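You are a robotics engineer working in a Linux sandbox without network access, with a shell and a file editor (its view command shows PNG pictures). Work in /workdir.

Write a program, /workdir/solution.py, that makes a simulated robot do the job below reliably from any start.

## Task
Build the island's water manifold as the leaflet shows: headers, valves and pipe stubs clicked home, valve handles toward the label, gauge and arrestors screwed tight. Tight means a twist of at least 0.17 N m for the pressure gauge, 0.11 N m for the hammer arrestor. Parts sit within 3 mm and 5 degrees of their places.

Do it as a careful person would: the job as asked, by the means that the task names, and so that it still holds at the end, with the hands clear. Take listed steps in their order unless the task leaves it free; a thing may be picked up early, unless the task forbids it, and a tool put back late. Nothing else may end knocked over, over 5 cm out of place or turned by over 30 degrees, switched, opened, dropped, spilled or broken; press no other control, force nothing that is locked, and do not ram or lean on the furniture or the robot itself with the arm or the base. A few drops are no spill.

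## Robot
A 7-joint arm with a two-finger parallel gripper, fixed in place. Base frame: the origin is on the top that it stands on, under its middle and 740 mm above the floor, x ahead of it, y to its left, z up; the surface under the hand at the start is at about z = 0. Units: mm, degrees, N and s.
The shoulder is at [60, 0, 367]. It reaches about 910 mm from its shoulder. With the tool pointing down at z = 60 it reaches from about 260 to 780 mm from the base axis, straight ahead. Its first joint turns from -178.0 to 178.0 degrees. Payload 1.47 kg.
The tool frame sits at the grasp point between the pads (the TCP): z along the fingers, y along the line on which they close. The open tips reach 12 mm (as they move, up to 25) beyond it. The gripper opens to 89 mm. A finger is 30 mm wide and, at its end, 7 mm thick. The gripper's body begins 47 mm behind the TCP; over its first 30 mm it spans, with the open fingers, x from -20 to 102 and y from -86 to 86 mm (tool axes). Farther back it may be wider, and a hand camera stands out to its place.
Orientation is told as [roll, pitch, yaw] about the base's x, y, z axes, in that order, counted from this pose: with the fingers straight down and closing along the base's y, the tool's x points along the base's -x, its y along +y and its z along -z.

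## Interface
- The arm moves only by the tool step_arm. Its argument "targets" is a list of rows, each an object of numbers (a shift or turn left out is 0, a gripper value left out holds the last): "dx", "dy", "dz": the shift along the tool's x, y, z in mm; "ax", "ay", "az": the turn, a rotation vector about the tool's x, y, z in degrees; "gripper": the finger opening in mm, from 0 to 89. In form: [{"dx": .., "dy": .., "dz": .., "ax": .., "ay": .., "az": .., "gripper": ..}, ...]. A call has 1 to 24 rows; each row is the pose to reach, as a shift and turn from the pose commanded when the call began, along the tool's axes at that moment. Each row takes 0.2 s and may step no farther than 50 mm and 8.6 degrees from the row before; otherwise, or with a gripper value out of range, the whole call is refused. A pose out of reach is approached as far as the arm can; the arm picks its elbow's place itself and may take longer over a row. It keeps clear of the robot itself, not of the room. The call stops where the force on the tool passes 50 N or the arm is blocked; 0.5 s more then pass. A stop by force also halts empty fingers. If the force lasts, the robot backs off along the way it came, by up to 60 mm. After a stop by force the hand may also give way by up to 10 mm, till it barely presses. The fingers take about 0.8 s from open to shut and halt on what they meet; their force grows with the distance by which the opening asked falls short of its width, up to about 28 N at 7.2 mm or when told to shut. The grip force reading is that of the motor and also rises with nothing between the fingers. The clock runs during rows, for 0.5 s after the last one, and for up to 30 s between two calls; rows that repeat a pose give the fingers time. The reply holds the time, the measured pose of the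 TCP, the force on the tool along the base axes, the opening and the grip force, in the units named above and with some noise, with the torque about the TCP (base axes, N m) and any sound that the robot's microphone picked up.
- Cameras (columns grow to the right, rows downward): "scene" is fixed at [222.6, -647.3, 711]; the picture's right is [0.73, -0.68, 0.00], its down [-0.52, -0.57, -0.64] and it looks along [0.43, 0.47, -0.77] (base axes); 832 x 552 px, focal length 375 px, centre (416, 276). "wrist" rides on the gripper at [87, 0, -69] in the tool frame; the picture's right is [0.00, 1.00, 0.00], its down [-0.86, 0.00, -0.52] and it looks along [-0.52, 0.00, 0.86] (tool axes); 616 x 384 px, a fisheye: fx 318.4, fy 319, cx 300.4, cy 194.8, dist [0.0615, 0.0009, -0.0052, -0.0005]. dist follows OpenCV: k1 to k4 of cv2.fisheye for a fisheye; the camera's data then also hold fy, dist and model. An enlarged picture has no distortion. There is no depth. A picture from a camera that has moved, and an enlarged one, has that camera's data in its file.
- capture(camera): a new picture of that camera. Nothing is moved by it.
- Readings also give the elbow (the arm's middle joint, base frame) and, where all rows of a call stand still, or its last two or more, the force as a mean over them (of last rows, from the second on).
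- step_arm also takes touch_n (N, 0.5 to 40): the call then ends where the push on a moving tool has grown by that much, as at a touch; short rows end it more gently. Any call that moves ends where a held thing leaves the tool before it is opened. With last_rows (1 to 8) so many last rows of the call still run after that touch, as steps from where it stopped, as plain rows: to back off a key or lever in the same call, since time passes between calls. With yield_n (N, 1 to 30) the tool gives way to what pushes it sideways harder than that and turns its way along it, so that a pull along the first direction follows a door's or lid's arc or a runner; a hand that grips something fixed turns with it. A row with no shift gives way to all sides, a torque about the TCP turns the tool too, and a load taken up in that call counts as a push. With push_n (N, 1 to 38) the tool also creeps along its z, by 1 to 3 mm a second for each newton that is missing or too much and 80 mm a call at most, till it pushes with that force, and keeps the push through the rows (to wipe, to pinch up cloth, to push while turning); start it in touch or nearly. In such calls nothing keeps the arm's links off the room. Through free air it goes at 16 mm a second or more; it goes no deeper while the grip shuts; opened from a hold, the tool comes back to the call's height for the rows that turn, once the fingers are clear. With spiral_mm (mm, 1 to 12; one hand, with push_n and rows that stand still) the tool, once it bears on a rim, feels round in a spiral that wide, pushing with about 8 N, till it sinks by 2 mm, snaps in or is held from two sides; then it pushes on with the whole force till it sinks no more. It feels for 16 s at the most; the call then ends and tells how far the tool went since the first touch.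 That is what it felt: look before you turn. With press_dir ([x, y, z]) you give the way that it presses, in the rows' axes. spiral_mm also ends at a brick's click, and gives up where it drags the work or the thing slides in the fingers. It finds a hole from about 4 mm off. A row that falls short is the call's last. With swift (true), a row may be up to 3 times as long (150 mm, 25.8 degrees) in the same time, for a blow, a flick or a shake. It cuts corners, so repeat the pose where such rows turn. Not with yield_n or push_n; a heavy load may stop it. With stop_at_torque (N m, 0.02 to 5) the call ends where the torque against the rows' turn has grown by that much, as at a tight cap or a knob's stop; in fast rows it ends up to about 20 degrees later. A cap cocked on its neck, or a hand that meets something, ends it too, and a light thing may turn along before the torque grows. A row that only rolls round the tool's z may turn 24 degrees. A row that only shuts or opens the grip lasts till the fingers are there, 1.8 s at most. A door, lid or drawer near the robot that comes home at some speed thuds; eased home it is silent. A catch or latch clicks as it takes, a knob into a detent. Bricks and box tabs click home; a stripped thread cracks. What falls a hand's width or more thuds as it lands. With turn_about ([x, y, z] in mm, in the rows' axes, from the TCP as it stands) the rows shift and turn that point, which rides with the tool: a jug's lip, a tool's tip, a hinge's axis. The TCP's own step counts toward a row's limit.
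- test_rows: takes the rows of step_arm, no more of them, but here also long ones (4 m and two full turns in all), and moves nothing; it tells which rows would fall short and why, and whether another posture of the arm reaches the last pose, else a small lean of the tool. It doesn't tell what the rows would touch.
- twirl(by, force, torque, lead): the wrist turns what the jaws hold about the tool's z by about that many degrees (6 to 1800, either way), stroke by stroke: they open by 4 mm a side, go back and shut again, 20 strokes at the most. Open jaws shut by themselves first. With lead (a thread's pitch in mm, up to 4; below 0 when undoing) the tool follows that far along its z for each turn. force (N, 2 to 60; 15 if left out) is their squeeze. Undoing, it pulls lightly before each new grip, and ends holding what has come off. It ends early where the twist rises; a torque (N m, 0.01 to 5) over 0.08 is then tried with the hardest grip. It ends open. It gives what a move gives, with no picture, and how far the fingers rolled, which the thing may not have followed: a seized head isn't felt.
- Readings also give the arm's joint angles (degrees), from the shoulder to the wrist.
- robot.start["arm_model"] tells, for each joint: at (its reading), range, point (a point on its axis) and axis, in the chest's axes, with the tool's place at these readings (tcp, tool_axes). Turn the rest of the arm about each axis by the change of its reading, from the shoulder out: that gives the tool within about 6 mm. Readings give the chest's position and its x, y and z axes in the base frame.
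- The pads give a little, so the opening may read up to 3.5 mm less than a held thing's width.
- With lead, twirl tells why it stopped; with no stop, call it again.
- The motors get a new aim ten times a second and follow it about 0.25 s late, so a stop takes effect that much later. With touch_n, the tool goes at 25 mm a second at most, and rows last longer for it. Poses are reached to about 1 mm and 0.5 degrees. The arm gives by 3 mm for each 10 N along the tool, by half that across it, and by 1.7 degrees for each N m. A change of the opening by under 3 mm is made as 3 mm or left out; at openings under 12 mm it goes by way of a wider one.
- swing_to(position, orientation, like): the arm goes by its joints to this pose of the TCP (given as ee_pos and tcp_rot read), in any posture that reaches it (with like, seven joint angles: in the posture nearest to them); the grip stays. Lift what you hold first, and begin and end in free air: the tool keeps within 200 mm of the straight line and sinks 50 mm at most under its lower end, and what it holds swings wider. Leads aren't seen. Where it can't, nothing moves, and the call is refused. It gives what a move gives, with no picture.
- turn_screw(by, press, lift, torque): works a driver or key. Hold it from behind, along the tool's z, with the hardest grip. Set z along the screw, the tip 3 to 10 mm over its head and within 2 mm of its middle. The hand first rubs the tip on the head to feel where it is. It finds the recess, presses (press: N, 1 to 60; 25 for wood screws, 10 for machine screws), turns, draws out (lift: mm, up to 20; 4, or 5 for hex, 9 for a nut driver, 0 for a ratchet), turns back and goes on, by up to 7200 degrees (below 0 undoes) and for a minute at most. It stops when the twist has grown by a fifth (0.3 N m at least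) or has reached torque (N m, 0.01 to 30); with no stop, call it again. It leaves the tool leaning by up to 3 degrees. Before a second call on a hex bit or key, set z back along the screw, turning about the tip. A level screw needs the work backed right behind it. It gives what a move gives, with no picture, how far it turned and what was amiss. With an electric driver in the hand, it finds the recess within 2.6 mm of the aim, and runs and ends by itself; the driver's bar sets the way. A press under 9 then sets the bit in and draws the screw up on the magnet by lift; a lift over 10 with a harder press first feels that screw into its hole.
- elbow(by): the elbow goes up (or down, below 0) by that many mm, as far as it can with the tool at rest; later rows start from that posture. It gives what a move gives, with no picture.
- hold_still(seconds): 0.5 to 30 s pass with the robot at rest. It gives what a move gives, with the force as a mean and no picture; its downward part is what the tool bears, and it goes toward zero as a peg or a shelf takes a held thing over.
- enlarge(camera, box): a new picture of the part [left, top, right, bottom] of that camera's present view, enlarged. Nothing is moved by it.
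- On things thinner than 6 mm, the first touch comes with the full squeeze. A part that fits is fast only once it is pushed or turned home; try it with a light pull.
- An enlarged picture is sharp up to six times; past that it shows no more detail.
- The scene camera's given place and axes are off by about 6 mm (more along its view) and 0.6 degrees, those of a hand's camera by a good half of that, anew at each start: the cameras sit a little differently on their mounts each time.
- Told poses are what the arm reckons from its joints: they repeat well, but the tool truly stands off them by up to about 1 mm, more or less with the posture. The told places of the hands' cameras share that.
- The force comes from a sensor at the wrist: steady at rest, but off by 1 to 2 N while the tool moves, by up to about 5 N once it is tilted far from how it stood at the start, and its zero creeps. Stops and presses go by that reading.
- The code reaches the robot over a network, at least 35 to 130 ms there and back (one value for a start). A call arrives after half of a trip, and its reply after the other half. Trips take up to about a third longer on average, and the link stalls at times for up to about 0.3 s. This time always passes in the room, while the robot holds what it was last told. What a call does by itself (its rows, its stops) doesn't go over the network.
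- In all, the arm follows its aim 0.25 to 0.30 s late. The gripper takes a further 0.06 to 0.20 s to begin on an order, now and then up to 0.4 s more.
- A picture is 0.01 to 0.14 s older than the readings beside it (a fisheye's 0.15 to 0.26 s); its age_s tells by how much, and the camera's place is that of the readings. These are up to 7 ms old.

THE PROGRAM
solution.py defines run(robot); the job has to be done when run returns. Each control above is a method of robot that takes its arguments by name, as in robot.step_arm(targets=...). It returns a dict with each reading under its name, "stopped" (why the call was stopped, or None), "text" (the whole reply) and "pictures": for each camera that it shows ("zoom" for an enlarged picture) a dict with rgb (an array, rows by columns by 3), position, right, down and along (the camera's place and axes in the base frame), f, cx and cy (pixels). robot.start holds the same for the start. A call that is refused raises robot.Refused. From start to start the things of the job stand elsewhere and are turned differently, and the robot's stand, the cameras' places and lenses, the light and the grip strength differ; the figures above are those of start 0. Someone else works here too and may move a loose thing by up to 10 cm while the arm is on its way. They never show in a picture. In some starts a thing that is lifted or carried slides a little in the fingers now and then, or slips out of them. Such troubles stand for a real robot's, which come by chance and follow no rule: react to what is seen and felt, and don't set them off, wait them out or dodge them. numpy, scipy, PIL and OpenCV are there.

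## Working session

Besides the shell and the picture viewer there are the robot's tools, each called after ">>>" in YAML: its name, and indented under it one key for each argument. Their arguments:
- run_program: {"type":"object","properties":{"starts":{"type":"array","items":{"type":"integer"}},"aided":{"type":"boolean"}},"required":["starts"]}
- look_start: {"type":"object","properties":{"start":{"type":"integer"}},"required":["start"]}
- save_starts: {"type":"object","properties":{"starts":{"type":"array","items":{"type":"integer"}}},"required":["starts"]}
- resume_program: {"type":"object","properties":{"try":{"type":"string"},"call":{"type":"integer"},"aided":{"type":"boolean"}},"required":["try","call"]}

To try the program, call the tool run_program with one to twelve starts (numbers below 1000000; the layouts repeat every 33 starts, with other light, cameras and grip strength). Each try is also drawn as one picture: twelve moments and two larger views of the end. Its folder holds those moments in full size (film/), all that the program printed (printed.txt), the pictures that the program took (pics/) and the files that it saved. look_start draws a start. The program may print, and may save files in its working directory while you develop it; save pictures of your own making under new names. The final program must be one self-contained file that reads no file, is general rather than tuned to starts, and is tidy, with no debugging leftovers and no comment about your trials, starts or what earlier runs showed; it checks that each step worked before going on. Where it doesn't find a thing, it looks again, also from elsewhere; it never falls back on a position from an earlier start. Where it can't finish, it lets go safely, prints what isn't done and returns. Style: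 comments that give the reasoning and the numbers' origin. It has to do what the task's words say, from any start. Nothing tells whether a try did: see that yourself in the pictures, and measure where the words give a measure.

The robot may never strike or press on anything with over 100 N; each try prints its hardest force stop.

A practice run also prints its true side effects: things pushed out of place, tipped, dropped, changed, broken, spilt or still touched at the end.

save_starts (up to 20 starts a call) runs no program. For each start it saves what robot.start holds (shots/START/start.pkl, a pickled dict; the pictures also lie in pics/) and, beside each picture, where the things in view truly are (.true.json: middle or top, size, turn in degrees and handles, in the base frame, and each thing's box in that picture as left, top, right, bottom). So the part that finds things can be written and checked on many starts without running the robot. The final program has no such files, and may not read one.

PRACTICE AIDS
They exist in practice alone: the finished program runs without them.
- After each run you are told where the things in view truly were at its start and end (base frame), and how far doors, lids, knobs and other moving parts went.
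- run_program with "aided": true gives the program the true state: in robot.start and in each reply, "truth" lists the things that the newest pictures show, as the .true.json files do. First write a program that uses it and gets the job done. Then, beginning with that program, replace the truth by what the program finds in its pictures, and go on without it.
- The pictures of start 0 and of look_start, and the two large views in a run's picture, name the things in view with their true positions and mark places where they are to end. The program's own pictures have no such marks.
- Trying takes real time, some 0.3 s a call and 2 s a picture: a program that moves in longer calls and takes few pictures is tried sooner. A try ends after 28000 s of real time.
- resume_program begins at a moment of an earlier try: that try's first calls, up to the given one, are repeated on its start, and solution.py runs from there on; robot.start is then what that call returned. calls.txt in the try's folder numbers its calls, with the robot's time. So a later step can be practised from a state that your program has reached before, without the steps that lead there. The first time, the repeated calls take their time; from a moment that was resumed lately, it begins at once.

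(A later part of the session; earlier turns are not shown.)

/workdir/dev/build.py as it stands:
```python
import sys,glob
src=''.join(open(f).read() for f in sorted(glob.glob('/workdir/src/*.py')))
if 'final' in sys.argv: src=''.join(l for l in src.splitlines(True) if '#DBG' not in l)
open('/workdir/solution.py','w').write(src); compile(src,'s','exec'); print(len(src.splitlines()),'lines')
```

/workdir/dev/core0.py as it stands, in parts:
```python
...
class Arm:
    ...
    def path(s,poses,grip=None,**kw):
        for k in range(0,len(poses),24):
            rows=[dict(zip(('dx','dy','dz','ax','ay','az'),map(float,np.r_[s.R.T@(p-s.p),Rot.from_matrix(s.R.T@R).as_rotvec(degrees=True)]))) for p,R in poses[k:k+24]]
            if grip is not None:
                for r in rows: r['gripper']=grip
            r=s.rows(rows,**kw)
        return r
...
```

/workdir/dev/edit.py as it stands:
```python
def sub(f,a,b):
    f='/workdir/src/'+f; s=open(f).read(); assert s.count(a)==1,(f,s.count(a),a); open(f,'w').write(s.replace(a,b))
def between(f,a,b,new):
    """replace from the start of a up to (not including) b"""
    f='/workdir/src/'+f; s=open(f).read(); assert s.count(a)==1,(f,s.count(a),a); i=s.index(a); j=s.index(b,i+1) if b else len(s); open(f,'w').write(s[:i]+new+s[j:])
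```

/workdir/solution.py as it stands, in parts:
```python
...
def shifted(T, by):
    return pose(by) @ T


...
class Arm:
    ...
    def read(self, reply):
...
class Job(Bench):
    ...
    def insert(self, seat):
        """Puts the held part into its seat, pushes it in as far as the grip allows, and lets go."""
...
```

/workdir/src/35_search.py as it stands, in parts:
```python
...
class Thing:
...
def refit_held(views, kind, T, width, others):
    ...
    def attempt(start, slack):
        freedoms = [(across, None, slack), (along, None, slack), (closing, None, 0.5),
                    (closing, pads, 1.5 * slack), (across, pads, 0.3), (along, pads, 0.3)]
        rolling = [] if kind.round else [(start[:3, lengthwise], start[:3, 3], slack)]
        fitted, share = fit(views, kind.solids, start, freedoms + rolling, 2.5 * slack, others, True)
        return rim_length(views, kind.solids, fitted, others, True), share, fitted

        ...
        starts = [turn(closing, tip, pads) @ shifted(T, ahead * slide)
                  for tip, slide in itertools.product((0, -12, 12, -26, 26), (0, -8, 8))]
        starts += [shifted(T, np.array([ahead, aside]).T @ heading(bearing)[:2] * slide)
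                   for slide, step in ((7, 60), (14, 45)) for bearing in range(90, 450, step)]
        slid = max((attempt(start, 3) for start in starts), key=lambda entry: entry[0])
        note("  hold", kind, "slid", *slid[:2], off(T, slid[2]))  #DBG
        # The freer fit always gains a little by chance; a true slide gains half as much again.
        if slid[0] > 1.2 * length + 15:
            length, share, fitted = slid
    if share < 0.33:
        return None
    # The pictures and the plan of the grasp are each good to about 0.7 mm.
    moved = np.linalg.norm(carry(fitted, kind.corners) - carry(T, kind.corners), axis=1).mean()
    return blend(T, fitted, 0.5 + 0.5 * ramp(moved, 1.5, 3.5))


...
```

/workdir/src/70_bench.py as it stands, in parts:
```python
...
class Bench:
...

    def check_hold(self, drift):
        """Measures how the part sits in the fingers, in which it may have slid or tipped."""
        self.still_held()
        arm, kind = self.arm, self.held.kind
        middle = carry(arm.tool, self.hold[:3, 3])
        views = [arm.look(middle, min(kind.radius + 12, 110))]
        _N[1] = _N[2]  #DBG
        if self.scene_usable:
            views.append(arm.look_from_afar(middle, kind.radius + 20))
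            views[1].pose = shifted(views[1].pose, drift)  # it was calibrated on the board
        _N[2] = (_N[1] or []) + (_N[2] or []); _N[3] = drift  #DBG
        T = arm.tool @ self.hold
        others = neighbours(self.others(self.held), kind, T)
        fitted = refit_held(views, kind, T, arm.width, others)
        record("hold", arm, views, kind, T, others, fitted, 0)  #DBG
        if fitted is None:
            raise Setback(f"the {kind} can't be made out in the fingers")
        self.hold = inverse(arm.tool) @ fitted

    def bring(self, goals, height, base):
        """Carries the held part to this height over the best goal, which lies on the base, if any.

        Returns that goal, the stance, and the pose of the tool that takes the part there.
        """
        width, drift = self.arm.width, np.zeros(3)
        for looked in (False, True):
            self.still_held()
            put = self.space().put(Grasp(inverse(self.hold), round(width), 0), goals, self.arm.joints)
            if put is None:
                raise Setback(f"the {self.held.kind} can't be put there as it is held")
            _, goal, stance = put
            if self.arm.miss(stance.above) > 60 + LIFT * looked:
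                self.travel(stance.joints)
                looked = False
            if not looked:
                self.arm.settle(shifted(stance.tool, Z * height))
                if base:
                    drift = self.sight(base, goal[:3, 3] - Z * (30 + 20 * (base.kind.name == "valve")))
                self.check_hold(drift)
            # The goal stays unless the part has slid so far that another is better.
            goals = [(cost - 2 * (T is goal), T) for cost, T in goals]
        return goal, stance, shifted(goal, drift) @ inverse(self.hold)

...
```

View /tmp/a.png

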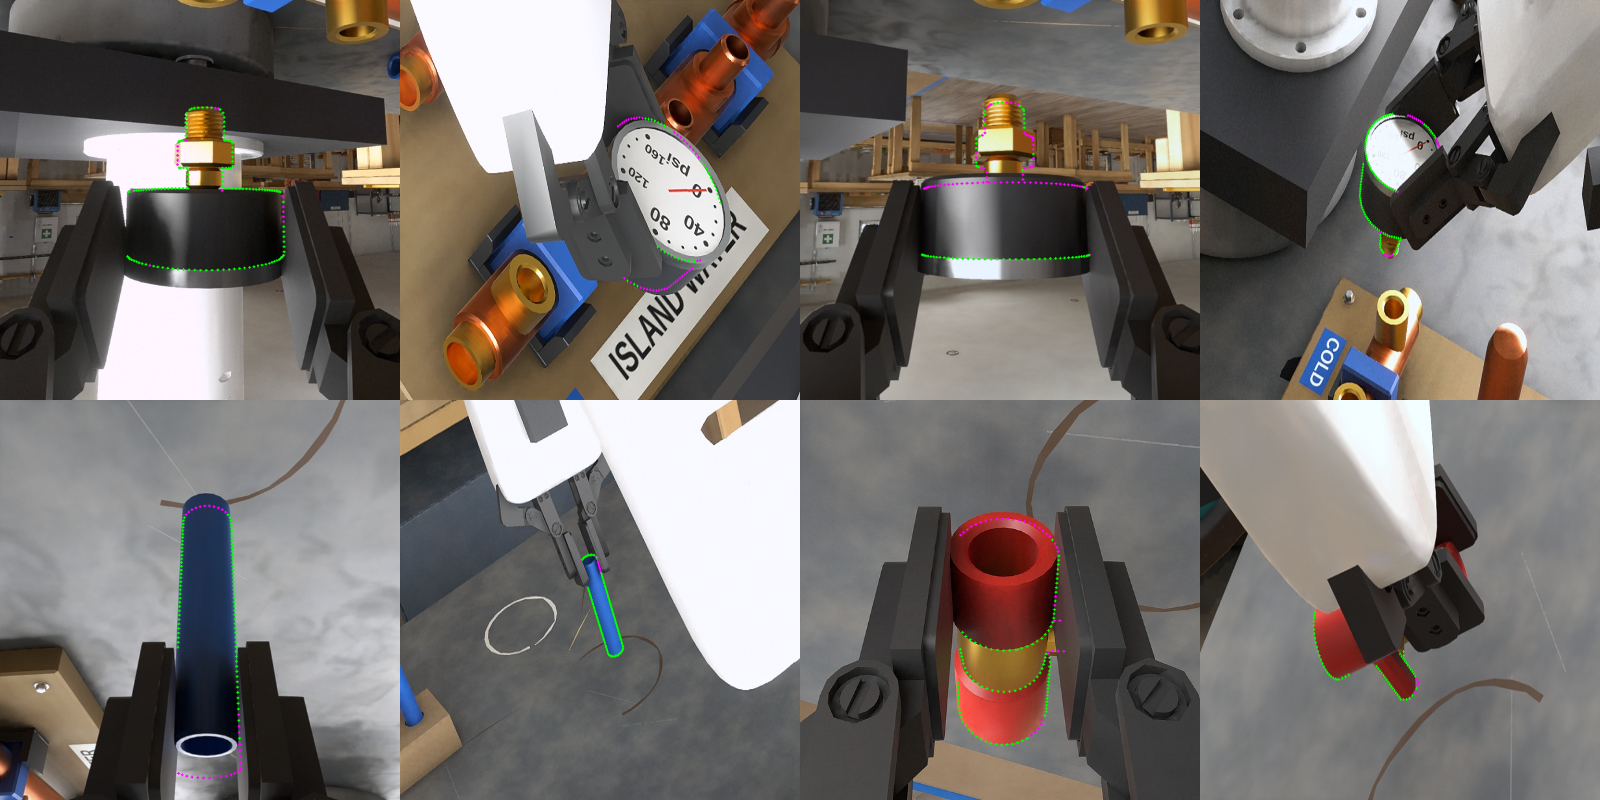

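```bash
cd /workdir && cat > /tmp/e.py <<'E'
import sys; sys.path.insert(0,'dev')
from edit import *
f='35_search.py'
sub(f,"            length, share, fitted = slid\n","            length, share, fitted = attempt(slid[2], 2)\n")
f='70_bench.py'
sub(f,"    def check_hold(self, drift):\n        \"\"\"Measures how the part sits in the fingers, in which it may have slid or tipped.\"\"\"","    def check_hold(self, drift, over_board):\n        \"\"\"Measures how the part sits in the fingers, in which it may have slid or tipped.\"\"\"")
sub(f,"        if self.scene_usable:\n","        if self.scene_usable and over_board:  # it was calibrated there, and is 5 mm off elsewhere\n")
sub(f,"shifted(views[1].pose, drift)  # it was calibrated on the board","shifted(views[1].pose, drift)")
sub(f,"self.check_hold(drift)","self.check_hold(drift, base is not None)")
E
python3 /tmp/e.py && python3 dev/build.py && python3 -c "import ast;ast.parse(open('solution.py').read())"
```

```text
2531 lines
```

>>> run_program:
  starts: [1,2,6,8,10,11]
  aided: true

```text
start 1: the program ran to its end; ended at 1956 s after 1245 calls; force stops 0; side effects: none; picture: runs/035_start1/film.png
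truly, at the start (base frame, mm): cold header middle [264.0, 206.0, 31.0], turned 5.0 degrees; hot header middle [281.0, 291.0, 31.0], turned -5.0 degrees; hammer arrestor middle [425.0, 334.0, 13.0], turned -109.0 degrees; hammer arrestor middle [396.0, 95.0, 13.0], turned 77.0 degrees; pressure gauge middle [315.0, 505.0, 26.0], turned -64.0 degrees; blue valve middle [136.0, -546.0, 13.0], turned -15.0 degrees; blue valve middle [350.0, -398.0, 13.0], turned -126.0 degrees; blue valve middle [86.0, -259.0, 13.0], turned 20.0 degrees; red valve middle [419.0, -90.0, 13.0], turned 31.0 degrees; red valve middle [460.0, -393.0, 13.0], turned -175.0 degrees; blue pipe stub middle [220.0, -475.0, 48.0], turned -90.0 degrees; blue pipe stub middle [320.0, -475.0, 48.0], turned -90.0 degrees; blue pipe stub middle [420.0, -475.0, 48.0], turned -90.0 degrees; red pipe stub middle [270.0, -475.0, 48.0], turned -90.0 degrees; red pipe stub middle [370.0, -475.0, 48.0], turned -90.0 degrees; manifold leaflet middle [577.0, -112.0, 133.0], turned -90.0 degrees
truly, at the end (base frame, mm): cold header middle [215.0, -54.0, 52.0], turned -90.0 degrees; hot header middle [315.0, -90.0, 52.0], turned -90.0 degrees; hammer arrestor middle [315.0, -7.0, 109.0], turned -53.0 degrees; hammer arrestor middle [215.0, -7.0, 109.0], turned 101.0 degrees; pressure gauge middle [215.0, 63.0, 86.0], turned 12.0 degrees; blue valve middle [207.0, -65.0, 93.0], turned -92.0 degrees; blue valve middle [207.0, -185.0, 93.0], turned -91.0 degrees; blue valve middle [207.0, -125.0, 93.0], turned -91.0 degrees; red valve middle [307.0, -125.0, 93.0], turned -90.0 degrees; red valve middle [307.0, -185.0, 93.0], turned -91.0 degrees; blue pipe stub middle [214.0, -185.0, 143.0], turned -152.0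 degrees; blue pipe stub middle [215.0, -125.0, 143.0], turned -128.0 degrees; blue pipe stub middle [215.0, -65.0, 143.0], turned -164.0 degrees; red pipe stub middle [315.0, -125.0, 143.0], turned -137.0 degrees; red pipe stub middle [315.0, -185.0, 143.0], turned 139.0 degrees; manifold leaflet middle [577.0, -112.0, 133.0], turned -90.0 degrees
The manifold is built.

start 2: the program ran to its end; ended at 1750 s after 1154 calls; force stops 1, the hardest at 50 N; side effects: none; picture: runs/035_start2/film.png
truly, at the start (base frame, mm): cold header middle [258.0, 241.0, 31.0], turned 0.0 degrees; hot header middle [201.0, 374.0, 31.0], turned 14.0 degrees; hammer arrestor middle [404.0, 282.0, 13.0], turned -141.0 degrees; hammer arrestor middle [469.0, 514.0, 13.0], turned -95.0 degrees; pressure gauge middle [250.0, 549.0, 26.0], turned 127.0 degrees; blue valve middle [417.0, -168.0, 13.0], turned 42.0 degrees; blue valve middle [55.0, -231.0, 13.0], turned -93.0 degrees; blue valve middle [250.0, -210.0, 13.0], turned -168.0 degrees; red valve middle [94.0, -323.0, 13.0], turned 120.0 degrees; red valve middle [423.0, -53.0, 13.0], turned 1.0 degrees; blue pipe stub middle [244.0, -367.0, 48.0], turned -95.0 degrees; blue pipe stub middle [343.0, -376.0, 48.0], turned -95.0 degrees; blue pipe stub middle [443.0, -385.0, 48.0], turned -95.0 degrees; red pipe stub middle [294.0, -371.0, 48.0], turned -95.0 degrees; red pipe stub middle [393.0, -381.0, 48.0], turned -95.0 degrees; manifold leaflet middle [576.0, 22.0, 133.0], turned -90.0 degrees
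truly, at the end (base frame, mm): cold header middle [215.0, 46.0, 52.0], turned -90.0 degrees; hot header middle [315.0, 10.0, 52.0], turned -90.0 degrees; hammer arrestor middle [215.0, 93.0, 109.0], turned -32.0 degrees; hammer arrestor middle [315.0, 93.0, 109.0], turned 17.0 degrees; pressure gauge middle [215.0, 163.0, 86.0], turned -18.0 degrees; blue valve middle [207.0, -85.0, 93.0], turned -90.0 degrees; blue valve middle [207.0, 35.0, 93.0], turned -89.0 degrees; blue valve middle [207.0, -25.0, 93.0], turned -90.0 degrees; red valve middle [307.0, -25.0, 93.0], turned -90.0 degrees; red valve middle [307.0, -85.0, 93.0], turned -89.0 degrees; blue pipe stub middle [214.0, -25.0, 143.0], turned 14.0 degrees; blue pipe stub middle [215.0, -85.0, 143.0], turned -37.0 degrees; blue pipe stub middle [215.0, 35.0, 143.0], turned -122.0 degrees; red pipe stub middle [315.0, -25.0, 143.0], turned -91.0 degrees; red pipe stub middle [315.0, -85.0, 143.0], turned -135.0 degrees; manifold leaflet middle [576.0, 22.0, 133.0], turned -90.0 degrees
The manifold is built.

start 6: the program ran to its end; ended at 1906 s after 1164 calls; force stops 1, the hardest at 50 N; side effects: none; picture: runs/035_start6/film.png
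truly, at the start (base frame, mm): cold header middle [275.0, 101.0, 31.0], turned 6.0 degrees; hot header middle [271.0, 197.0, 31.0], turned 0.0 degrees; hammer arrestor middle [386.0, -25.0, 13.0], turned 170.0 degrees; hammer arrestor middle [466.0, 271.0, 13.0], turned -62.0 degrees; pressure gauge middle [147.0, 307.0, 26.0], turned 33.0 degrees; blue valve middle [292.0, -386.0, 13.0], turned 108.0 degrees; blue valve middle [565.0, -417.0, 13.0], turned -164.0 degrees; blue valve middle [376.0, -511.0, 13.0], turned -65.0 degrees; red valve middle [508.0, -544.0, 13.0], turned -52.0 degrees; red valve middle [426.0, -326.0, 13.0], turned 110.0 degrees; blue pipe stub middle [172.0, -590.0, 48.0], turned -105.0 degrees; blue pipe stub middle [269.0, -616.0, 48.0], turned -105.0 degrees; blue pipe stub middle [365.0, -641.0, 48.0], turned -105.0 degrees; red pipe stub middle [220.0, -603.0, 48.0], turned -105.0 degrees; red pipe stub middle [317.0, -628.0, 48.0], turned -105.0 degrees; manifold leaflet middle [549.0, -56.0, 133.0], turned -89.0 degrees
truly, at the end (base frame, mm): cold header middle [215.0, -154.0, 52.0], turned -90.0 degrees; hot header middle [315.0, -190.0, 52.0], turned -90.0 degrees; hammer arrestor middle [215.0, -107.0, 109.0], turned -60.0 degrees; hammer arrestor middle [315.0, -107.0, 109.0], turned -5.0 degrees; pressure gauge middle [215.0, -37.0, 86.0], turned -4.0 degrees; blue valve middle [207.0, -225.0, 93.0], turned -90.0 degrees; blue valve middle [207.0, -285.0, 93.0], turned -89.0 degrees; blue valve middle [207.0, -165.0, 93.0], turned -89.0 degrees; red valve middle [307.0, -225.0, 93.0], turned -90.0 degrees; red valve middle [307.0, -285.0, 93.0], turned -89.0 degrees; blue pipe stub middle [215.0, -165.0, 143.0],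 turned 165.0 degrees; blue pipe stub middle [215.0, -285.0, 143.0], turned 145.0 degrees; blue pipe stub middle [215.0, -225.0, 143.0], turned 66.0 degrees; red pipe stub middle [315.0, -225.0, 143.0], turned 171.0 degrees; red pipe stub middle [315.0, -285.0, 143.0], turned 154.0 degrees; manifold leaflet middle [549.0, -56.0, 133.0], turned -89.0 degrees
The manifold is built.

start 8: the program ran to its end; ended at 2033 s after 1219 calls; force stops 0; side effects: none; picture: runs/035_start8/film.png
truly, at the start (base frame, mm): cold header middle [278.0, 105.0, 31.0], turned -2.0 degrees; hot header middle [273.0, 175.0, 31.0], turned 4.0 degrees; hammer arrestor middle [435.0, 311.0, 13.0], turned -78.0 degrees; hammer arrestor middle [366.0, 358.0, 13.0], turned 9.0 degrees; pressure gauge middle [215.0, 352.0, 26.0], turned 104.0 degrees; blue valve middle [103.0, -321.0, 13.0], turned 108.0 degrees; blue valve middle [390.0, -286.0, 13.0], turned 170.0 degrees; blue valve middle [188.0, -428.0, 13.0], turned 21.0 degrees; red valve middle [86.0, -484.0, 13.0], turned 113.0 degrees; red valve middle [389.0, -395.0, 13.0], turned 132.0 degrees; blue pipe stub middle [228.0, -579.0, 48.0], turned -98.0 degrees; blue pipe stub middle [327.0, -593.0, 48.0], turned -98.0 degrees; blue pipe stub middle [426.0, -608.0, 48.0], turned -98.0 degrees; red pipe stub middle [277.0, -586.0, 48.0], turned -98.0 degrees; red pipe stub middle [376.0, -600.0, 48.0], turned -98.0 degrees; pipe holder middle [327.0, -593.0, 15.0], turned -98.0 degrees
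truly, at the end (base frame, mm): cold header middle [215.0, -154.0, 52.0], turned -90.0 degrees; hot header middle [315.0, -190.0, 52.0], turned -90.0 degrees; hammer arrestor middle [315.0, -107.0, 109.0], turned -89.0 degrees; hammer arrestor middle [215.0, -107.0, 109.0], turned -19.0 degrees; pressure gauge middle [215.0, -37.0, 86.0], turned 51.0 degrees; blue valve middle [207.0, -165.0, 93.0], turned -90.0 degrees; blue valve middle [207.0, -285.0, 93.0], turned -90.0 degrees; blue valve middle [207.0, -225.0, 93.0], turned -91.0 degrees; red valve middle [307.0, -225.0, 93.0], turned -90.0 degrees; red valve middle [307.0, -285.0, 93.0], turned -89.0 degrees; blue pipe stub middle [215.0, -165.0, 143.0], turned 58.0 degrees; blue pipe stub middle [215.0, -285.0, 143.0], turned 35.0 degrees; blue pipe stub middle [215.0, -225.0, 143.0], turned 108.0 degrees; red pipe stub middle [315.0, -285.0, 143.0], turned 10.0 degrees; red pipe stub middle [314.0, -225.0, 143.0], turned 97.0 degrees; manifold leaflet middle [560.0, -92.0, 133.0], turned -93.0 degrees
The manifold is built.

start 10: the program ran to its end; ended at 2013 s after 1199 calls; force stops 0; side effects: none; picture: runs/035_start10/film.png
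truly, at the start (base frame, mm): cold header middle [302.0, 179.0, 31.0], turned -4.0 degrees; hot header middle [546.0, 292.0, 20.0], turned 102.0 degrees; hammer arrestor middle [431.0, 82.0, 12.0], turned 143.0 degrees; hammer arrestor middle [379.0, 265.0, 13.0], turned -109.0 degrees; pressure gauge middle [333.0, 448.0, 26.0], turned -106.0 degrees; blue valve middle [270.0, -277.0, 13.0], turned 71.0 degrees; blue valve middle [128.0, -246.0, 13.0], turned -88.0 degrees; blue valve middle [211.0, -577.0, 13.0], turned 145.0 degrees; red valve middle [409.0, -212.0, 13.0], turned -162.0 degrees; red valve middle [536.0, -544.0, 13.0], turned 160.0 degrees; blue pipe stub middle [245.0, -454.0, 48.0], turned -93.0 degrees; blue pipe stub middle [345.0, -459.0, 48.0], turned -93.0 degrees; blue pipe stub middle [445.0, -463.0, 48.0], turned -93.0 degrees; red pipe stub middle [295.0, -456.0, 48.0], turned -93.0 degrees; red pipe stub middle [395.0, -461.0, 48.0], turned -93.0 degrees; pipe holder middle [345.0, -459.0, 15.0], turned -93.0 degrees
truly, at the end (base frame, mm): cold header middle [215.0, -54.0, 52.0], turned -90.0 degrees; hot header middle [315.0, -90.0, 52.0], turned -90.0 degrees; hammer arrestor middle [315.0, -7.0, 109.0], turned -28.0 degrees; hammer arrestor middle [215.0, -7.0, 109.0], turned 44.0 degrees; pressure gauge middle [215.0, 63.0, 86.0], turned -50.0 degrees; blue valve middle [207.0, -185.0, 93.0], turned -91.0 degrees; blue valve middle [207.0, -125.0, 93.0], turned -90.0 degrees; blue valve middle [207.0, -65.0, 93.0], turned -91.0 degrees; red valve middle [307.0, -125.0, 93.0], turned -90.0 degrees; red valve middle [307.0, -185.0, 93.0], turned -90.0 degrees; blue pipe stub middle [215.0, -185.0, 143.0], turned 0.0 degrees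; blue pipe stub middle [215.0, -125.0, 143.0], turned -13.0 degrees; blue pipe stub middle [215.0, -65.0, 143.0], turned -178.0 degrees; red pipe stub middle [315.0, -125.0, 143.0], turned -144.0 degrees; red pipe stub middle [315.0, -185.0, 143.0], turned 88.0 degrees; manifold leaflet middle [574.0, -70.0, 133.0], turned -90.0 degrees
truly, parts that move: battery charger battery release key turns from 0 (shut) to 12 (open) degrees: -0 at the start, -0 to -0 on the way, -0 at the end
The manifold is built.

start 11: the program ran to its end; ended at 1730 s after 1165 calls; force stops 1, the hardest at 50 N; side effects: none; picture: runs/035_start11/film.png
truly, at the start (base frame, mm): cold header middle [319.0, 58.0, 31.0], turned 4.0 degrees; hot header middle [383.0, 134.0, 31.0], turned 4.0 degrees; hammer arrestor middle [478.0, 244.0, 13.0], turned -48.0 degrees; hammer arrestor middle [306.0, 8.0, 12.0], turned 75.0 degrees; pressure gauge middle [372.0, 283.0, 26.0], turned -1.0 degrees; blue valve middle [218.0, -586.0, 13.0], turned 103.0 degrees; blue valve middle [87.0, -442.0, 13.0], turned -55.0 degrees; blue valve middle [96.0, -646.0, 13.0], turned 53.0 degrees; red valve middle [363.0, -687.0, 13.0], turned -13.0 degrees; red valve middle [412.0, -346.0, 13.0], turned -118.0 degrees; blue pipe stub middle [315.0, -560.0, 48.0], turned -89.0 degrees; blue pipe stub middle [415.0, -557.0, 48.0], turned -89.0 degrees; blue pipe stub middle [515.0, -555.0, 48.0], turned -89.0 degrees; red pipe stub middle [365.0, -559.0, 48.0], turned -89.0 degrees; red pipe stub middle [465.0, -556.0, 48.0], turned -89.0 degrees; manifold leaflet middle [574.0, -220.0, 133.0], turned -90.0 degrees
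truly, at the end (base frame, mm): cold header middle [215.0, -204.0, 52.0], turned -90.0 degrees; hot header middle [315.0, -240.0, 52.0], turned -90.0 degrees; hammer arrestor middle [215.0, -157.0, 109.0], turned -104.0 degrees; hammer arrestor middle [315.0, -157.0, 109.0], turned 141.0 degrees; pressure gauge middle [215.0, -87.0, 86.0], turned 1.0 degrees; blue valve middle [207.0, -215.0, 93.0], turned -90.0 degrees; blue valve middle [207.0, -335.0, 93.0], turned -90.0 degrees; blue valve middle [207.0, -275.0, 93.0], turned -91.0 degrees; red valve middle [307.0, -335.0, 93.0], turned -91.0 degrees; red valve middle [307.0, -275.0, 93.0], turned -89.0 degrees; blue pipe stub middle [215.0, -215.0, 143.0], turned 44.0 degrees; blue pipe stub middle [215.0, -275.0, 143.0], turned 152.0 degrees; blue pipe stub middle [215.0, -335.0, 143.0], turned 34.0 degrees; red pipe stub middle [315.0, -335.0, 143.0], turned 12.0 degrees; red pipe stub middle [315.0, -275.0, 143.0], turned 29.0 degrees; manifold leaflet middle [574.0, -220.0, 133.0], turned -90.0 degrees
The manifold is built.
```

```bash
cd /workdir; ls runs/035_start1 | grep -v state_; cat > dev/sb <<'E'
#!/bin/bash
for d in /workdir/runs/$1_*; do echo "== ${d##*/} $(grep END $d/log.txt)"; grep -e SETBACK -e 'lost sight' -e 'recover' -e Traceback -e blocked $d/log.txt | cut -c1-140; done
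E
chmod +x dev/sb; dev/sb 035; for d in runs/035_*; do grep -h "stroke" $d/log.txt | awk '{ if (prev && $2<prev) printf "%s/%s ", prev, tw; prev=$2; tw=$3 } END {print prev"/"tw}'; done; grep -c swivel runs/035_*/log.txt
```

```text
calls.txt
film
film.png
fits.pkl
fits.txt
log.txt
pics
printed.txt
solution.py
things.pkl
trace.txt
== 035_start1 END t 1955.50 cpu 377.57 MB 512
== 035_start10 END t 2013.00 cpu 358.97 MB 547
== 035_start11 END t 1729.80 cpu 272.79 MB 516
== 035_start2 END t 1749.70 cpu 294.23 MB 537
== 035_start6 END t 1906.20 cpu 420.28 MB 539
SETBACK arrestor the fingers did not close on the arrestor t 486.40
lost sight of arrestor [465.6 272.   12.4]
SETBACK arrestor something is no longer where it was t 659.40
== 035_start8 END t 2032.70 cpu 462.46 MB 517
1075/0.19 1072/0.29 1073/0.19
1071/0.29 1066/0.21 1079/0.20
1072/0.30 1068/0.19 1075/0.19
1071/0.29 1082/0.19 1079/0.21
1073/0.30 1069/0.19 1084/0.26
1092/0.32 1078/0.19 1079/0.19
runs/035_start1/log.txt:2
runs/035_start10/log.txt:0
runs/035_start11/log.txt:1
runs/035_start2/log.txt:0
runs/035_start6/log.txt:1
runs/035_start8/log.txt:0
```

>>> run_program:
  starts: [13,14,15,16,18,19]
  aided: true

```text
start 13: the program ran to its end; ended at 137 s after 72 calls; force stops 0; side effects: none; picture: runs/036_start13/film.png
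truly, at the start (base frame, mm): cold header middle [322.0, 150.0, 31.0], turned 1.0 degrees; hot header middle [237.0, 220.0, 31.0], turned -6.0 degrees; hammer arrestor middle [260.0, 405.0, 13.0], turned -170.0 degrees; hammer arrestor middle [498.0, 320.0, 12.0], turned -80.0 degrees; pressure gauge middle [150.0, 336.0, 26.0], turned -101.0 degrees; blue valve middle [373.0, -616.0, 13.0], turned 34.0 degrees; blue valve middle [270.0, -384.0, 13.0], turned -118.0 degrees; blue valve middle [183.0, -422.0, 13.0], turned -95.0 degrees; red valve middle [524.0, -448.0, 13.0], turned -20.0 degrees; red valve middle [388.0, -386.0, 13.0], turned 97.0 degrees; blue pipe stub middle [156.0, -512.0, 48.0], turned -93.0 degrees; blue pipe stub middle [256.0, -517.0, 48.0], turned -93.0 degrees; blue pipe stub middle [356.0, -521.0, 48.0], turned -93.0 degrees; red pipe stub middle [206.0, -514.0, 48.0], turned -93.0 degrees; red pipe stub middle [306.0, -519.0, 48.0], turned -93.0 degrees; manifold leaflet middle [574.0, -120.0, 133.0], turned -90.0 degrees
truly, at the end (base frame, mm): cold header middle [322.0, 150.0, 31.0], turned 1.0 degrees; hot header middle [237.0, 220.0, 31.0], turned -6.0 degrees; hammer arrestor middle [260.0, 405.0, 13.0], turned -170.0 degrees; hammer arrestor middle [498.0, 320.0, 12.0], turned -80.0 degrees; pressure gauge middle [150.0, 336.0, 26.0], turned -101.0 degrees; blue valve middle [373.0, -616.0, 13.0], turned 34.0 degrees; blue valve middle [270.0, -384.0, 13.0], turned -118.0 degrees; blue valve middle [183.0, -422.0, 13.0], turned -95.0 degrees; red valve middle [524.0, -448.0, 13.0], turned -20.0 degrees; red valve middle [388.0, -386.0, 13.0], turned 97.0 degrees; blue pipe stub middle [156.0, -512.0, 48.0], turned -93.0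 degrees; blue pipe stub middle [256.0, -517.0, 48.0], turned -93.0 degrees; blue pipe stub middle [356.0, -521.0, 48.0], turned -93.0 degrees; red pipe stub middle [206.0, -514.0, 48.0], turned -93.0 degrees; red pipe stub middle [306.0, -519.0, 48.0], turned -93.0 degrees; pipe holder middle [256.0, -517.0, 15.0], turned -93.0 degrees
Nothing is done: no place to look from.

start 14: the program ran to its end; ended at 138 s after 72 calls; force stops 0; side effects: none; picture: runs/036_start14/film.png
truly, at the start (base frame, mm): cold header middle [348.0, 143.0, 31.0], turned -4.0 degrees; hot header middle [398.0, 234.0, 20.0], turned -1.0 degrees; hammer arrestor middle [584.0, 341.0, 13.0], turned -22.0 degrees; hammer arrestor middle [374.0, 93.0, 13.0], turned 12.0 degrees; pressure gauge middle [227.0, 390.0, 26.0], turned -17.0 degrees; blue valve middle [329.0, -448.0, 13.0], turned 105.0 degrees; blue valve middle [327.0, -604.0, 13.0], turned -110.0 degrees; blue valve middle [401.0, -351.0, 13.0], turned 176.0 degrees; red valve middle [216.0, -312.0, 13.0], turned 90.0 degrees; red valve middle [401.0, -140.0, 13.0], turned -102.0 degrees; blue pipe stub middle [220.0, -525.0, 48.0], turned -90.0 degrees; blue pipe stub middle [320.0, -525.0, 48.0], turned -90.0 degrees; blue pipe stub middle [420.0, -525.0, 48.0], turned -90.0 degrees; red pipe stub middle [270.0, -525.0, 48.0], turned -90.0 degrees; red pipe stub middle [370.0, -525.0, 48.0], turned -90.0 degrees; pipe holder middle [320.0, -525.0, 15.0], turned -90.0 degrees
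truly, at the end (base frame, mm): cold header middle [348.0, 143.0, 31.0], turned -4.0 degrees; hot header middle [398.0, 234.0, 20.0], turned -1.0 degrees; hammer arrestor middle [584.0, 341.0, 13.0], turned -22.0 degrees; hammer arrestor middle [374.0, 93.0, 13.0], turned 12.0 degrees; pressure gauge middle [227.0, 390.0, 26.0], turned -17.0 degrees; blue valve middle [329.0, -448.0, 13.0], turned 105.0 degrees; blue valve middle [327.0, -604.0, 13.0], turned -110.0 degrees; blue valve middle [401.0, -351.0, 13.0], turned 176.0 degrees; red valve middle [216.0, -312.0, 13.0], turned 90.0 degrees; red valve middle [401.0, -140.0, 13.0], turned -102.0 degrees; blue pipe stub middle [220.0, -525.0, 48.0], turned -90.0 degrees; blue pipe stub middle [320.0, -525.0, 48.0], turned -90.0 degrees; blue pipe stub middle [420.0, -525.0, 48.0], turned -90.0 degrees; red pipe stub middle [270.0, -525.0, 48.0], turned -90.0 degrees; red pipe stub middle [370.0, -525.0, 48.0], turned -90.0 degrees; pipe holder middle [320.0, -525.0, 15.0], turned -90.0 degrees
Nothing is done: no place to look from.

start 15: the program ran to its end; ended at 2007 s after 1320 calls; force stops 0; side effects: none; picture: runs/036_start15/film.png
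truly, at the start (base frame, mm): cold header middle [286.0, 54.0, 31.0], turned -2.0 degrees; hot header middle [380.0, 176.0, 31.0], turned -16.0 degrees; hammer arrestor middle [516.0, 112.0, 13.0], turned -84.0 degrees; hammer arrestor middle [366.0, 341.0, 13.0], turned -103.0 degrees; pressure gauge middle [179.0, 345.0, 26.0], turned 85.0 degrees; blue valve middle [152.0, -419.0, 13.0], turned 116.0 degrees; blue valve middle [330.0, -423.0, 13.0], turned 119.0 degrees; blue valve middle [482.0, -439.0, 13.0], turned 37.0 degrees; red valve middle [316.0, -700.0, 13.0], turned -105.0 degrees; red valve middle [200.0, -677.0, 13.0], turned 66.0 degrees; blue pipe stub middle [309.0, -575.0, 48.0], turned -90.0 degrees; blue pipe stub middle [409.0, -575.0, 48.0], turned -90.0 degrees; blue pipe stub middle [509.0, -576.0, 48.0], turned -90.0 degrees; red pipe stub middle [359.0, -575.0, 48.0], turned -90.0 degrees; red pipe stub middle [459.0, -576.0, 48.0], turned -90.0 degrees; manifold leaflet middle [570.0, -172.0, 133.0], turned -93.0 degrees
truly, at the end (base frame, mm): cold header middle [215.0, -154.0, 52.0], turned -90.0 degrees; hot header middle [315.0, -190.0, 52.0], turned -90.0 degrees; hammer arrestor middle [215.0, -107.0, 109.0], turned -4.0 degrees; hammer arrestor middle [315.0, -107.0, 109.0], turned 61.0 degrees; pressure gauge middle [215.0, -37.0, 86.0], turned 47.0 degrees; blue valve middle [207.0, -165.0, 93.0], turned -91.0 degrees; blue valve middle [207.0, -225.0, 93.0], turned -90.0 degrees; blue valve middle [207.0, -285.0, 93.0], turned -90.0 degrees; red valve middle [307.0, -285.0, 93.0], turned -91.0 degrees; red valve middle [307.0, -225.0, 93.0], turned -90.0 degrees; blue pipe stub middle [215.0, -165.0, 143.0], turned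 83.0 degrees; blue pipe stub middle [215.0, -285.0, 143.0], turned 102.0 degrees; blue pipe stub middle [215.0, -225.0, 143.0], turned 67.0 degrees; red pipe stub middle [315.0, -285.0, 143.0], turned -165.0 degrees; red pipe stub middle [315.0, -225.0, 143.0], turned 52.0 degrees; manifold leaflet middle [570.0, -172.0, 133.0], turned -93.0 degrees
The manifold is built.

start 16: the program ran to its end; ended at 2068 s after 1277 calls; force stops 0; side effects: none; picture: runs/036_start16/film.png
truly, at the start (base frame, mm): cold header middle [232.0, 283.0, 31.0], turned 13.0 degrees; hot header middle [277.0, 402.0, 31.0], turned 2.0 degrees; hammer arrestor middle [464.0, 430.0, 12.0], turned 96.0 degrees; hammer arrestor middle [480.0, 364.0, 13.0], turned -67.0 degrees; pressure gauge middle [151.0, 487.0, 26.0], turned 12.0 degrees; blue valve middle [301.0, -161.0, 13.0], turned -83.0 degrees; blue valve middle [569.0, -238.0, 13.0], turned -64.0 degrees; blue valve middle [300.0, -497.0, 13.0], turned -38.0 degrees; red valve middle [148.0, -179.0, 13.0], turned -175.0 degrees; red valve middle [408.0, -476.0, 13.0], turned 115.0 degrees; blue pipe stub middle [231.0, -382.0, 48.0], turned -86.0 degrees; blue pipe stub middle [331.0, -375.0, 48.0], turned -86.0 degrees; blue pipe stub middle [430.0, -368.0, 48.0], turned -86.0 degrees; red pipe stub middle [281.0, -379.0, 48.0], turned -86.0 degrees; red pipe stub middle [380.0, -371.0, 48.0], turned -86.0 degrees; manifold leaflet middle [567.0, 38.0, 133.0], turned -94.0 degrees
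truly, at the end (base frame, mm): cold header middle [215.0, 46.0, 52.0], turned -90.0 degrees; hot header middle [315.0, 10.0, 52.0], turned -90.0 degrees; hammer arrestor middle [215.0, 93.0, 109.0], turned 3.0 degrees; hammer arrestor middle [315.0, 93.0, 109.0], turned -39.0 degrees; pressure gauge middle [215.0, 163.0, 86.0], turned 68.0 degrees; blue valve middle [207.0, 35.0, 93.0], turned -89.0 degrees; blue valve middle [207.0, -85.0, 93.0], turned -91.0 degrees; blue valve middle [207.0, -25.0, 93.0], turned -88.0 degrees; red valve middle [307.0, -85.0, 93.0], turned -91.0 degrees; red valve middle [307.0, -25.0, 93.0], turned -90.0 degrees; blue pipe stub middle [215.0, -85.0, 143.0], turned -2.0 degrees; blue pipe stub middle [215.0, -25.0, 143.0], turned 26.0 degrees; blue pipe stub middle [215.0, 35.0, 143.0], turned -136.0 degrees; red pipe stub middle [315.0, -85.0, 143.0], turned -91.0 degrees; red pipe stub middle [316.0, -25.0, 143.0], turned 47.0 degrees; manifold leaflet middle [575.0, 42.0, 133.0], turned -92.0 degrees
The manifold is built.

start 18: the program ran to its end; ended at 2013 s after 1235 calls; force stops 0; side effects: none; picture: runs/036_start18/film.png
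truly, at the start (base frame, mm): cold header middle [302.0, 111.0, 31.0], turned 7.0 degrees; hot header middle [412.0, 214.0, 20.0], turned -6.0 degrees; hammer arrestor middle [547.0, 178.0, 13.0], turned 139.0 degrees; hammer arrestor middle [358.0, 367.0, 13.0], turned -5.0 degrees; pressure gauge middle [187.0, 377.0, 26.0], turned -178.0 degrees; blue valve middle [162.0, -620.0, 13.0], turned 35.0 degrees; blue valve middle [395.0, -148.0, 13.0], turned -47.0 degrees; blue valve middle [385.0, -318.0, 13.0], turned 134.0 degrees; red valve middle [94.0, -356.0, 13.0], turned -89.0 degrees; red valve middle [538.0, -407.0, 13.0], turned 5.0 degrees; blue pipe stub middle [149.0, -520.0, 48.0], turned -91.0 degrees; blue pipe stub middle [249.0, -521.0, 48.0], turned -91.0 degrees; blue pipe stub middle [349.0, -523.0, 48.0], turned -91.0 degrees; red pipe stub middle [199.0, -521.0, 48.0], turned -91.0 degrees; red pipe stub middle [299.0, -522.0, 48.0], turned -91.0 degrees; manifold leaflet middle [574.0, -120.0, 133.0], turned -90.0 degrees
truly, at the end (base frame, mm): cold header middle [215.0, -104.0, 52.0], turned -90.0 degrees; hot header middle [315.0, -140.0, 52.0], turned -90.0 degrees; hammer arrestor middle [315.0, -57.0, 109.0], turned -68.0 degrees; hammer arrestor middle [215.0, -57.0, 109.0], turned 51.0 degrees; pressure gauge middle [215.0, 13.0, 86.0], turned -147.0 degrees; blue valve middle [207.0, -235.0, 93.0], turned -89.0 degrees; blue valve middle [207.0, -175.0, 93.0], turned -90.0 degrees; blue valve middle [207.0, -115.0, 93.0], turned -91.0 degrees; red valve middle [307.0, -175.0, 93.0], turned -88.0 degrees; red valve middle [307.0, -235.0, 93.0], turned -88.0 degrees; blue pipe stub middle [215.0, -115.0, 143.0], turned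 58.0 degrees; blue pipe stub middle [215.0, -235.0, 143.0], turned -177.0 degrees; blue pipe stub middle [214.0, -175.0, 143.0], turned 42.0 degrees; red pipe stub middle [315.0, -235.0, 143.0], turned -31.0 degrees; red pipe stub middle [314.0, -175.0, 143.0], turned 23.0 degrees; manifold leaflet middle [574.0, -120.0, 133.0], turned -90.0 degrees
truly, parts that move: battery charger battery release key turns from 0 (shut) to 12 (open) degrees: -0 at the start, -0 to -0 on the way, -0 at the end
The manifold is built.

start 19: the program ran to its end; ended at 85 s after 46 calls; force stops 0; side effects: none; picture: runs/036_start19/film.png
truly, at the start (base frame, mm): cold header middle [266.0, 120.0, 31.0], turned 1.0 degrees; hot header middle [239.0, 204.0, 31.0], turned 1.0 degrees; hammer arrestor middle [403.0, 179.0, 12.0], turned 56.0 degrees; hammer arrestor middle [369.0, 320.0, 12.0], turned 93.0 degrees; pressure gauge middle [166.0, 293.0, 26.0], turned -40.0 degrees; blue valve middle [151.0, -468.0, 13.0], turned 79.0 degrees; blue valve middle [277.0, -640.0, 13.0], turned -16.0 degrees; blue valve middle [-16.0, -449.0, 13.0], turned 10.0 degrees; red valve middle [285.0, -365.0, 13.0], turned -132.0 degrees; red valve middle [372.0, -456.0, 13.0], turned 83.0 degrees; blue pipe stub middle [216.0, -567.0, 48.0], turned -88.0 degrees; blue pipe stub middle [316.0, -563.0, 48.0], turned -88.0 degrees; blue pipe stub middle [416.0, -560.0, 48.0], turned -88.0 degrees; red pipe stub middle [266.0, -565.0, 48.0], turned -88.0 degrees; red pipe stub middle [366.0, -562.0, 48.0], turned -88.0 degrees; pipe holder middle [316.0, -563.0, 15.0], turned -88.0 degrees
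truly, at the end (base frame, mm): cold header middle [266.0, 120.0, 31.0], turned 1.0 degrees; hot header middle [239.0, 204.0, 31.0], turned 1.0 degrees; hammer arrestor middle [403.0, 179.0, 12.0], turned 56.0 degrees; hammer arrestor middle [369.0, 320.0, 12.0], turned 93.0 degrees; pressure gauge middle [166.0, 293.0, 26.0], turned -40.0 degrees; blue valve middle [151.0, -468.0, 13.0], turned 79.0 degrees; blue valve middle [277.0, -640.0, 13.0], turned -16.0 degrees; blue valve middle [-16.0, -449.0, 13.0], turned 10.0 degrees; red valve middle [285.0, -365.0, 13.0], turned -132.0 degrees; red valve middle [372.0, -456.0, 13.0], turned 83.0 degrees; blue pipe stub middle [216.0, -567.0, 48.0], turned -88.0 degrees; blue pipe stub middle [316.0, -563.0, 48.0], turned -88.0 degrees; blue pipe stub middle [416.0, -560.0, 48.0], turned -88.0 degrees; red pipe stub middle [266.0, -565.0, 48.0], turned -88.0 degrees; red pipe stub middle [366.0, -562.0, 48.0], turned -88.0 degrees; manifold leaflet middle [508.0, -161.0, 133.0], turned -95.0 degrees
Nothing is done: no clear way for the arm.
```

```bash
cd /workdir; dev/sb 036; for s in 13 14 19; do echo == $s; grep -v candidate runs/036_start$s/log.txt | cut -c1-150 | head -16;  head -8 runs/036_start$s/trace.txt | cut -c1-150; done
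```

```text
== 036_start13 END t 136.60 cpu 209.06 MB 643
SETBACK survey no place to look from
SETBACK survey no place to look from
SETBACK survey no place to look from
== 036_start14 END t 137.90 cpu 205.24 MB 664
SETBACK survey no place to look from
SETBACK survey no place to look from
SETBACK survey no place to look from
== 036_start15 END t 2006.50 cpu 315.79 MB 515
SETBACK red valve the part slipped out of the fingers t 1209.70
lost sight of red valve [ 106.4 -530.7   82.3]
SETBACK red valve the red valve is upside down t 1296.80
== 036_start16 END t 2068.10 cpu 351.97 MB 501
SETBACK arrestor the part slipped out of the fingers t 537.20
lost sight of arrestor [481.1 364.6  41.7]
SETBACK blue valve the part slipped out of the fingers t 1102.00
lost sight of blue valve [ 308.4 -501.1   30.8]
SETBACK blue valve no clear way for the arm t 1296.90
SETBACK blue valve no clear way for the arm t 1306.10
SETBACK blue valve the arm did not get where it was sent t 1336.30
lost sight of blue valve [ 573.6 -244.1   83.1]
SETBACK blue valve the blue valve has shifted t 1369.20
== 036_start18 END t 2013.30 cpu 387.18 MB 514
SETBACK gauge the fingers did not close on the gauge t 370.40
lost sight of gauge [187.4 374.7  25.4]
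SETBACK gauge something is no longer where it was t 560.40
== 036_start19 END t 85.20 cpu 67.50 MB 514
SETBACK survey no clear way for the arm
SETBACK survey no clear way for the arm
SETBACK survey no clear way for the arm
== 13
calibrated 0.80 [ 5.7 -5.1 -1.2] [-3.5  1.2  0.6] [ 255.9 -110.6   17.5]
found leaflet 0 of 1
found blue header 1 of 1 [323. 150.  21.]
found red header 1 of 1 [238. 221.  21.]
found pipe holder 1 of 1 [ 256. -520.    1.]
found gauge holder 1 of 1 [348. 312.  -2.]
found blue valve 3 of 3 [ 381. -614.   13.] [ 184. -431.   14.] [ 267. -393.   13.]
found red valve 2 of 2 [ 533. -452.   12.] [ 388. -379.   13.]
found blue stub 3 of 3 [ 155. -516.   47.] [ 358. -523.   48.] [ 258. -517.   49.]
found red stub 2 of 2 [ 308. -520.   48.] [ 206. -518.   47.]
found arrestor 2 of 2 [499. 321.  11.] [260. 405.  10.]
found gauge 1 of 1 [150. 337.  25.]
SETBACK survey no place to look from
calibrated 0.77 [ 5.8 -4.6 -0.8] [-3.9  1.   1.4] [ 256.1 -110.8   17.4]
found leaflet 0 of 1
found blue header 1 of 1 [323. 150.  21.]
0.80 step_arm 1  [ 447.5 -164.6  360.3] e [0.  0.  0.3] F [ 0.  -0.1  0.2] M [2. 1. 0.] w 88.80 q [-63 -13  37 122   8  68 150] 
2.70 swing_to   [ 449.9 -109.8  378.9] e [ 0.2 -0.1 -0.2] F [ 0.  -0.3 -0.1] M [5. 0. 1.] w 88.80 q [-41 -19  24 127   5  66 100] 
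4.40 swing_to   [443.8 -54.3 396.7] e [-0.3  0.4 -0.4] F [ 0.  -0.2 -0.1] M [ 5. -1.  1.] w 88.80 q [-21 -26  12 132   2  64  50] 
6.20 swing_to   [431.7   0.1 407.5] e [ 0.1  0.1 -0.1] F [ 0.  -0.4  0.2] M [ 8. -1.  2.] w 88.80 q [ -1 -32   1 137   0  62   0] 
7.20 hold_still   [431.7   0.1 407.4] e [ 0.1  0.1 -0.2] F [-0.  -0.3  0.3] M [ 6. -1.  1.] w 88.80 q [ -1 -32   1 137   0  62   0] 
11.30 swing_to   [233.2 340.  405.8] e [-0.2  0.3 -0. ] F [0.7 0.6 0.3] M [-10.   9.   4.] w 88.80 q [ 42 -27   8 133  26  68 -44] 
12.30 hold_still   [233.2 339.9 405.6] e [-0.2  0.2 -0.2] F [0.6 0.6 0.2] M [-10.   6.   4.] w 88.80 q [ 42 -27   8 133  26  68 -44] 
13.90 swing_to   [455.5 258.2 420.8] e [ 0.4 -0.2 -0.2] F [0.  0.  1.3] M [-7.  6.  2.] w 88.80 q [ 34 -22  -3 135  10  37 -20] 
== 14
calibrated 0.77 [ 1.7 -3.8  6.1] [-0.2 -2.7 -3.8] [ 256.4 -110.4   17.5]
found leaflet 0 of 1
found blue header 1 of 1 [350. 143.  20.]
found red header 1 of 1 [401. 243.  19.]
found pipe holder 1 of 1 [ 321. -527.    3.]
found gauge holder 1 of 1 [384. 317.  -2.]
found blue valve 3 of 3 [ 395. -351.   13.] [ 327. -442.   13.] [ 325. -612.   14.]
found red valve 2 of 2 [ 217. -305.   13.] [ 401. -148.   12.]
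found blue stub 3 of 3 [ 422. -527.   48.] [ 322. -526.   49.] [ 221. -526.   49.]
found red stub 2 of 2 [ 372. -526.   48.] [ 272. -526.   49.]
found arrestor 2 of 2 [376.  92.  12.] [587. 341.  12.]
found gauge 1 of 1 [229. 392.  23.]
SETBACK survey no place to look from
calibrated 0.77 [ 1.2 -2.5  5.9] [-0.6 -2.  -2.3] [ 256.2 -110.9   17.5]
found leaflet 0 of 1
found blue header 1 of 1 [350. 143.  21.]
0.80 step_arm 1  [ 344.7 -398.6  360. ] e [-0.2  0.2  0. ] F [ 0.1 -0.1 -0.2] M [ 3.  1. -2.] w 88.80 q [-53   3  -2 108   0  69 126] 
2.60 swing_to   [ 423.5 -266.6  386.2] e [-0.1  0.5 -0.2] F [-0.2 -0.3  0. ] M [ 5. -2.  1.] w 88.80 q [-35  -9  -1 118   0  66  84] 
4.20 swing_to   [ 450.7 -127.7  402. ] e [ 0.2  0.2 -0.1] F [-0.2 -0.4 -0.2] M [ 5. -4.  2.] w 88.80 q [-18 -20   0 127   0  64  42] 
5.90 swing_to   [431.3   0.  407.1] e [-0.3 -0.  -0.5] F [ 0.1 -0.2  0.2] M [3. 1. 1.] w 88.80 q [ -1 -32   1 137   0  62   0] 
7.00 hold_still   [431.5  -0.3 407.2] e [-0.1 -0.3 -0.4] F [ 0.1 -0.2  0.1] M [3. 1. 1.] w 88.80 q [ -1 -32   1 137   1  62   0] 
12.00 swing_to   [238.3 340.  401.6] e [ 1.  -0.6  0.1] F [ 0.   0.4 -0.1] M [-4.  1.  2.] w 88.80 q [ 44 -26   6 133  25  68 -44] 
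13.10 hold_still   [238.2 340.1 401.7] e [ 0.9 -0.5  0.2] F [-0.1  0.3 -0.1] M [-4.  2.  2.] w 88.80 q [ 44 -26   6 133  25  68 -44] 
15.50 swing_to   [459.2 256.4 414.1] e [ 0.2  0.3 -0.3] F [-0.1 -0.1  0.2] M [ 1. -1.  0.] w 88.80 q [ 26 -22   4 136  16  37 -25] 
== 19
calibrated 0.71 [3.6 1.7 0.3] [-0.4 -4.6 -0.7] [ 257.4 -160.1   17.6]
found leaflet 1 of 1 [ 415. -155.    0.]
found blue header 1 of 1 [268. 120.  21.]
found red header 1 of 1 [242. 206.  20.]
found pipe holder 1 of 1 [ 318. -566.    1.]
found gauge holder 1 of 1 [389. 285.  -3.]
found blue valve 3 of 3 [  -7. -449.   16.] [ 155. -461.   14.] [ 285. -643.   13.]
found red valve 2 of 2 [ 282. -372.   13.] [ 375. -449.   13.]
found blue stub 3 of 3 [ 219. -567.   48.] [ 418. -562.   47.] [ 318. -565.   49.]
found red stub 2 of 2 [ 369. -563.   47.] [ 268. -566.   48.]
found arrestor 2 of 2 [372. 319.  10.] [407. 180.  10.]
found gauge 1 of 1 [169. 296.  25.]
SETBACK survey no clear way for the arm
SETBACK survey no clear way for the arm
SETBACK survey no clear way for the arm
END t 85.20 cpu 67.50 MB 514
0.80 step_arm 1  [ 168.1 -326.   359.9] e [-0.2  0.4 -0.1] F [0.2 0.  0.1] M [-1.  3.  0.] w 88.80 q [-76 -26   4 136   2  70 107] 
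2.40 swing_to   [ 298.  -261.6  375.5] e [0.4 0.3 0.6] F [-0.1  0.1 -0.1] M [-3. -2.  0.] w 88.80 q [-51 -28   3 136   1  67  71] 
3.80 swing_to   [ 392.  -146.4  390.9] e [0.1 0.7 0.1] F [ 0.1  0.  -0.3] M [1. 2. 1.] w 88.80 q [-25 -30   1 136   1  65  35] 
5.40 swing_to   [432.1   0.9 407.2] e [ 0.5  0.9 -0.4] F [0.  0.  0.1] M [1. 0. 1.] w 88.80 q [  0 -32   0 137   0  62   0] 
6.50 hold_still   [432.1   0.4 407.1] e [ 0.5  0.4 -0.5] F [ 0.1 -0.1 -0.1] M [1. 1. 1.] w 88.80 q [  0 -32   0 137   0  62   0] 
10.50 swing_to   [241.6 296.5 406.6] e [-0.2  0.4  0.1] F [ 0.4  0.  -0.2] M [1. 6. 0.] w 88.80 q [ 41 -32   4 136  24  72 -48] 
11.50 hold_still   [242.1 296.  406.5] e [ 0.3 -0.1  0. ] F [ 0.2  0.1 -0.1] M [-3. -2. -2.] w 88.80 q [ 41 -32   4 136  24  72 -48] 
13.20 swing_to   [463.6 213.5 420. ] e [ 0.1  0.  -0.5] F [-0.1  0.2 -0.3] M [-1. -1. -2.] w 88.80 q [ 23 -25   1 137  18  40 -32] 
```

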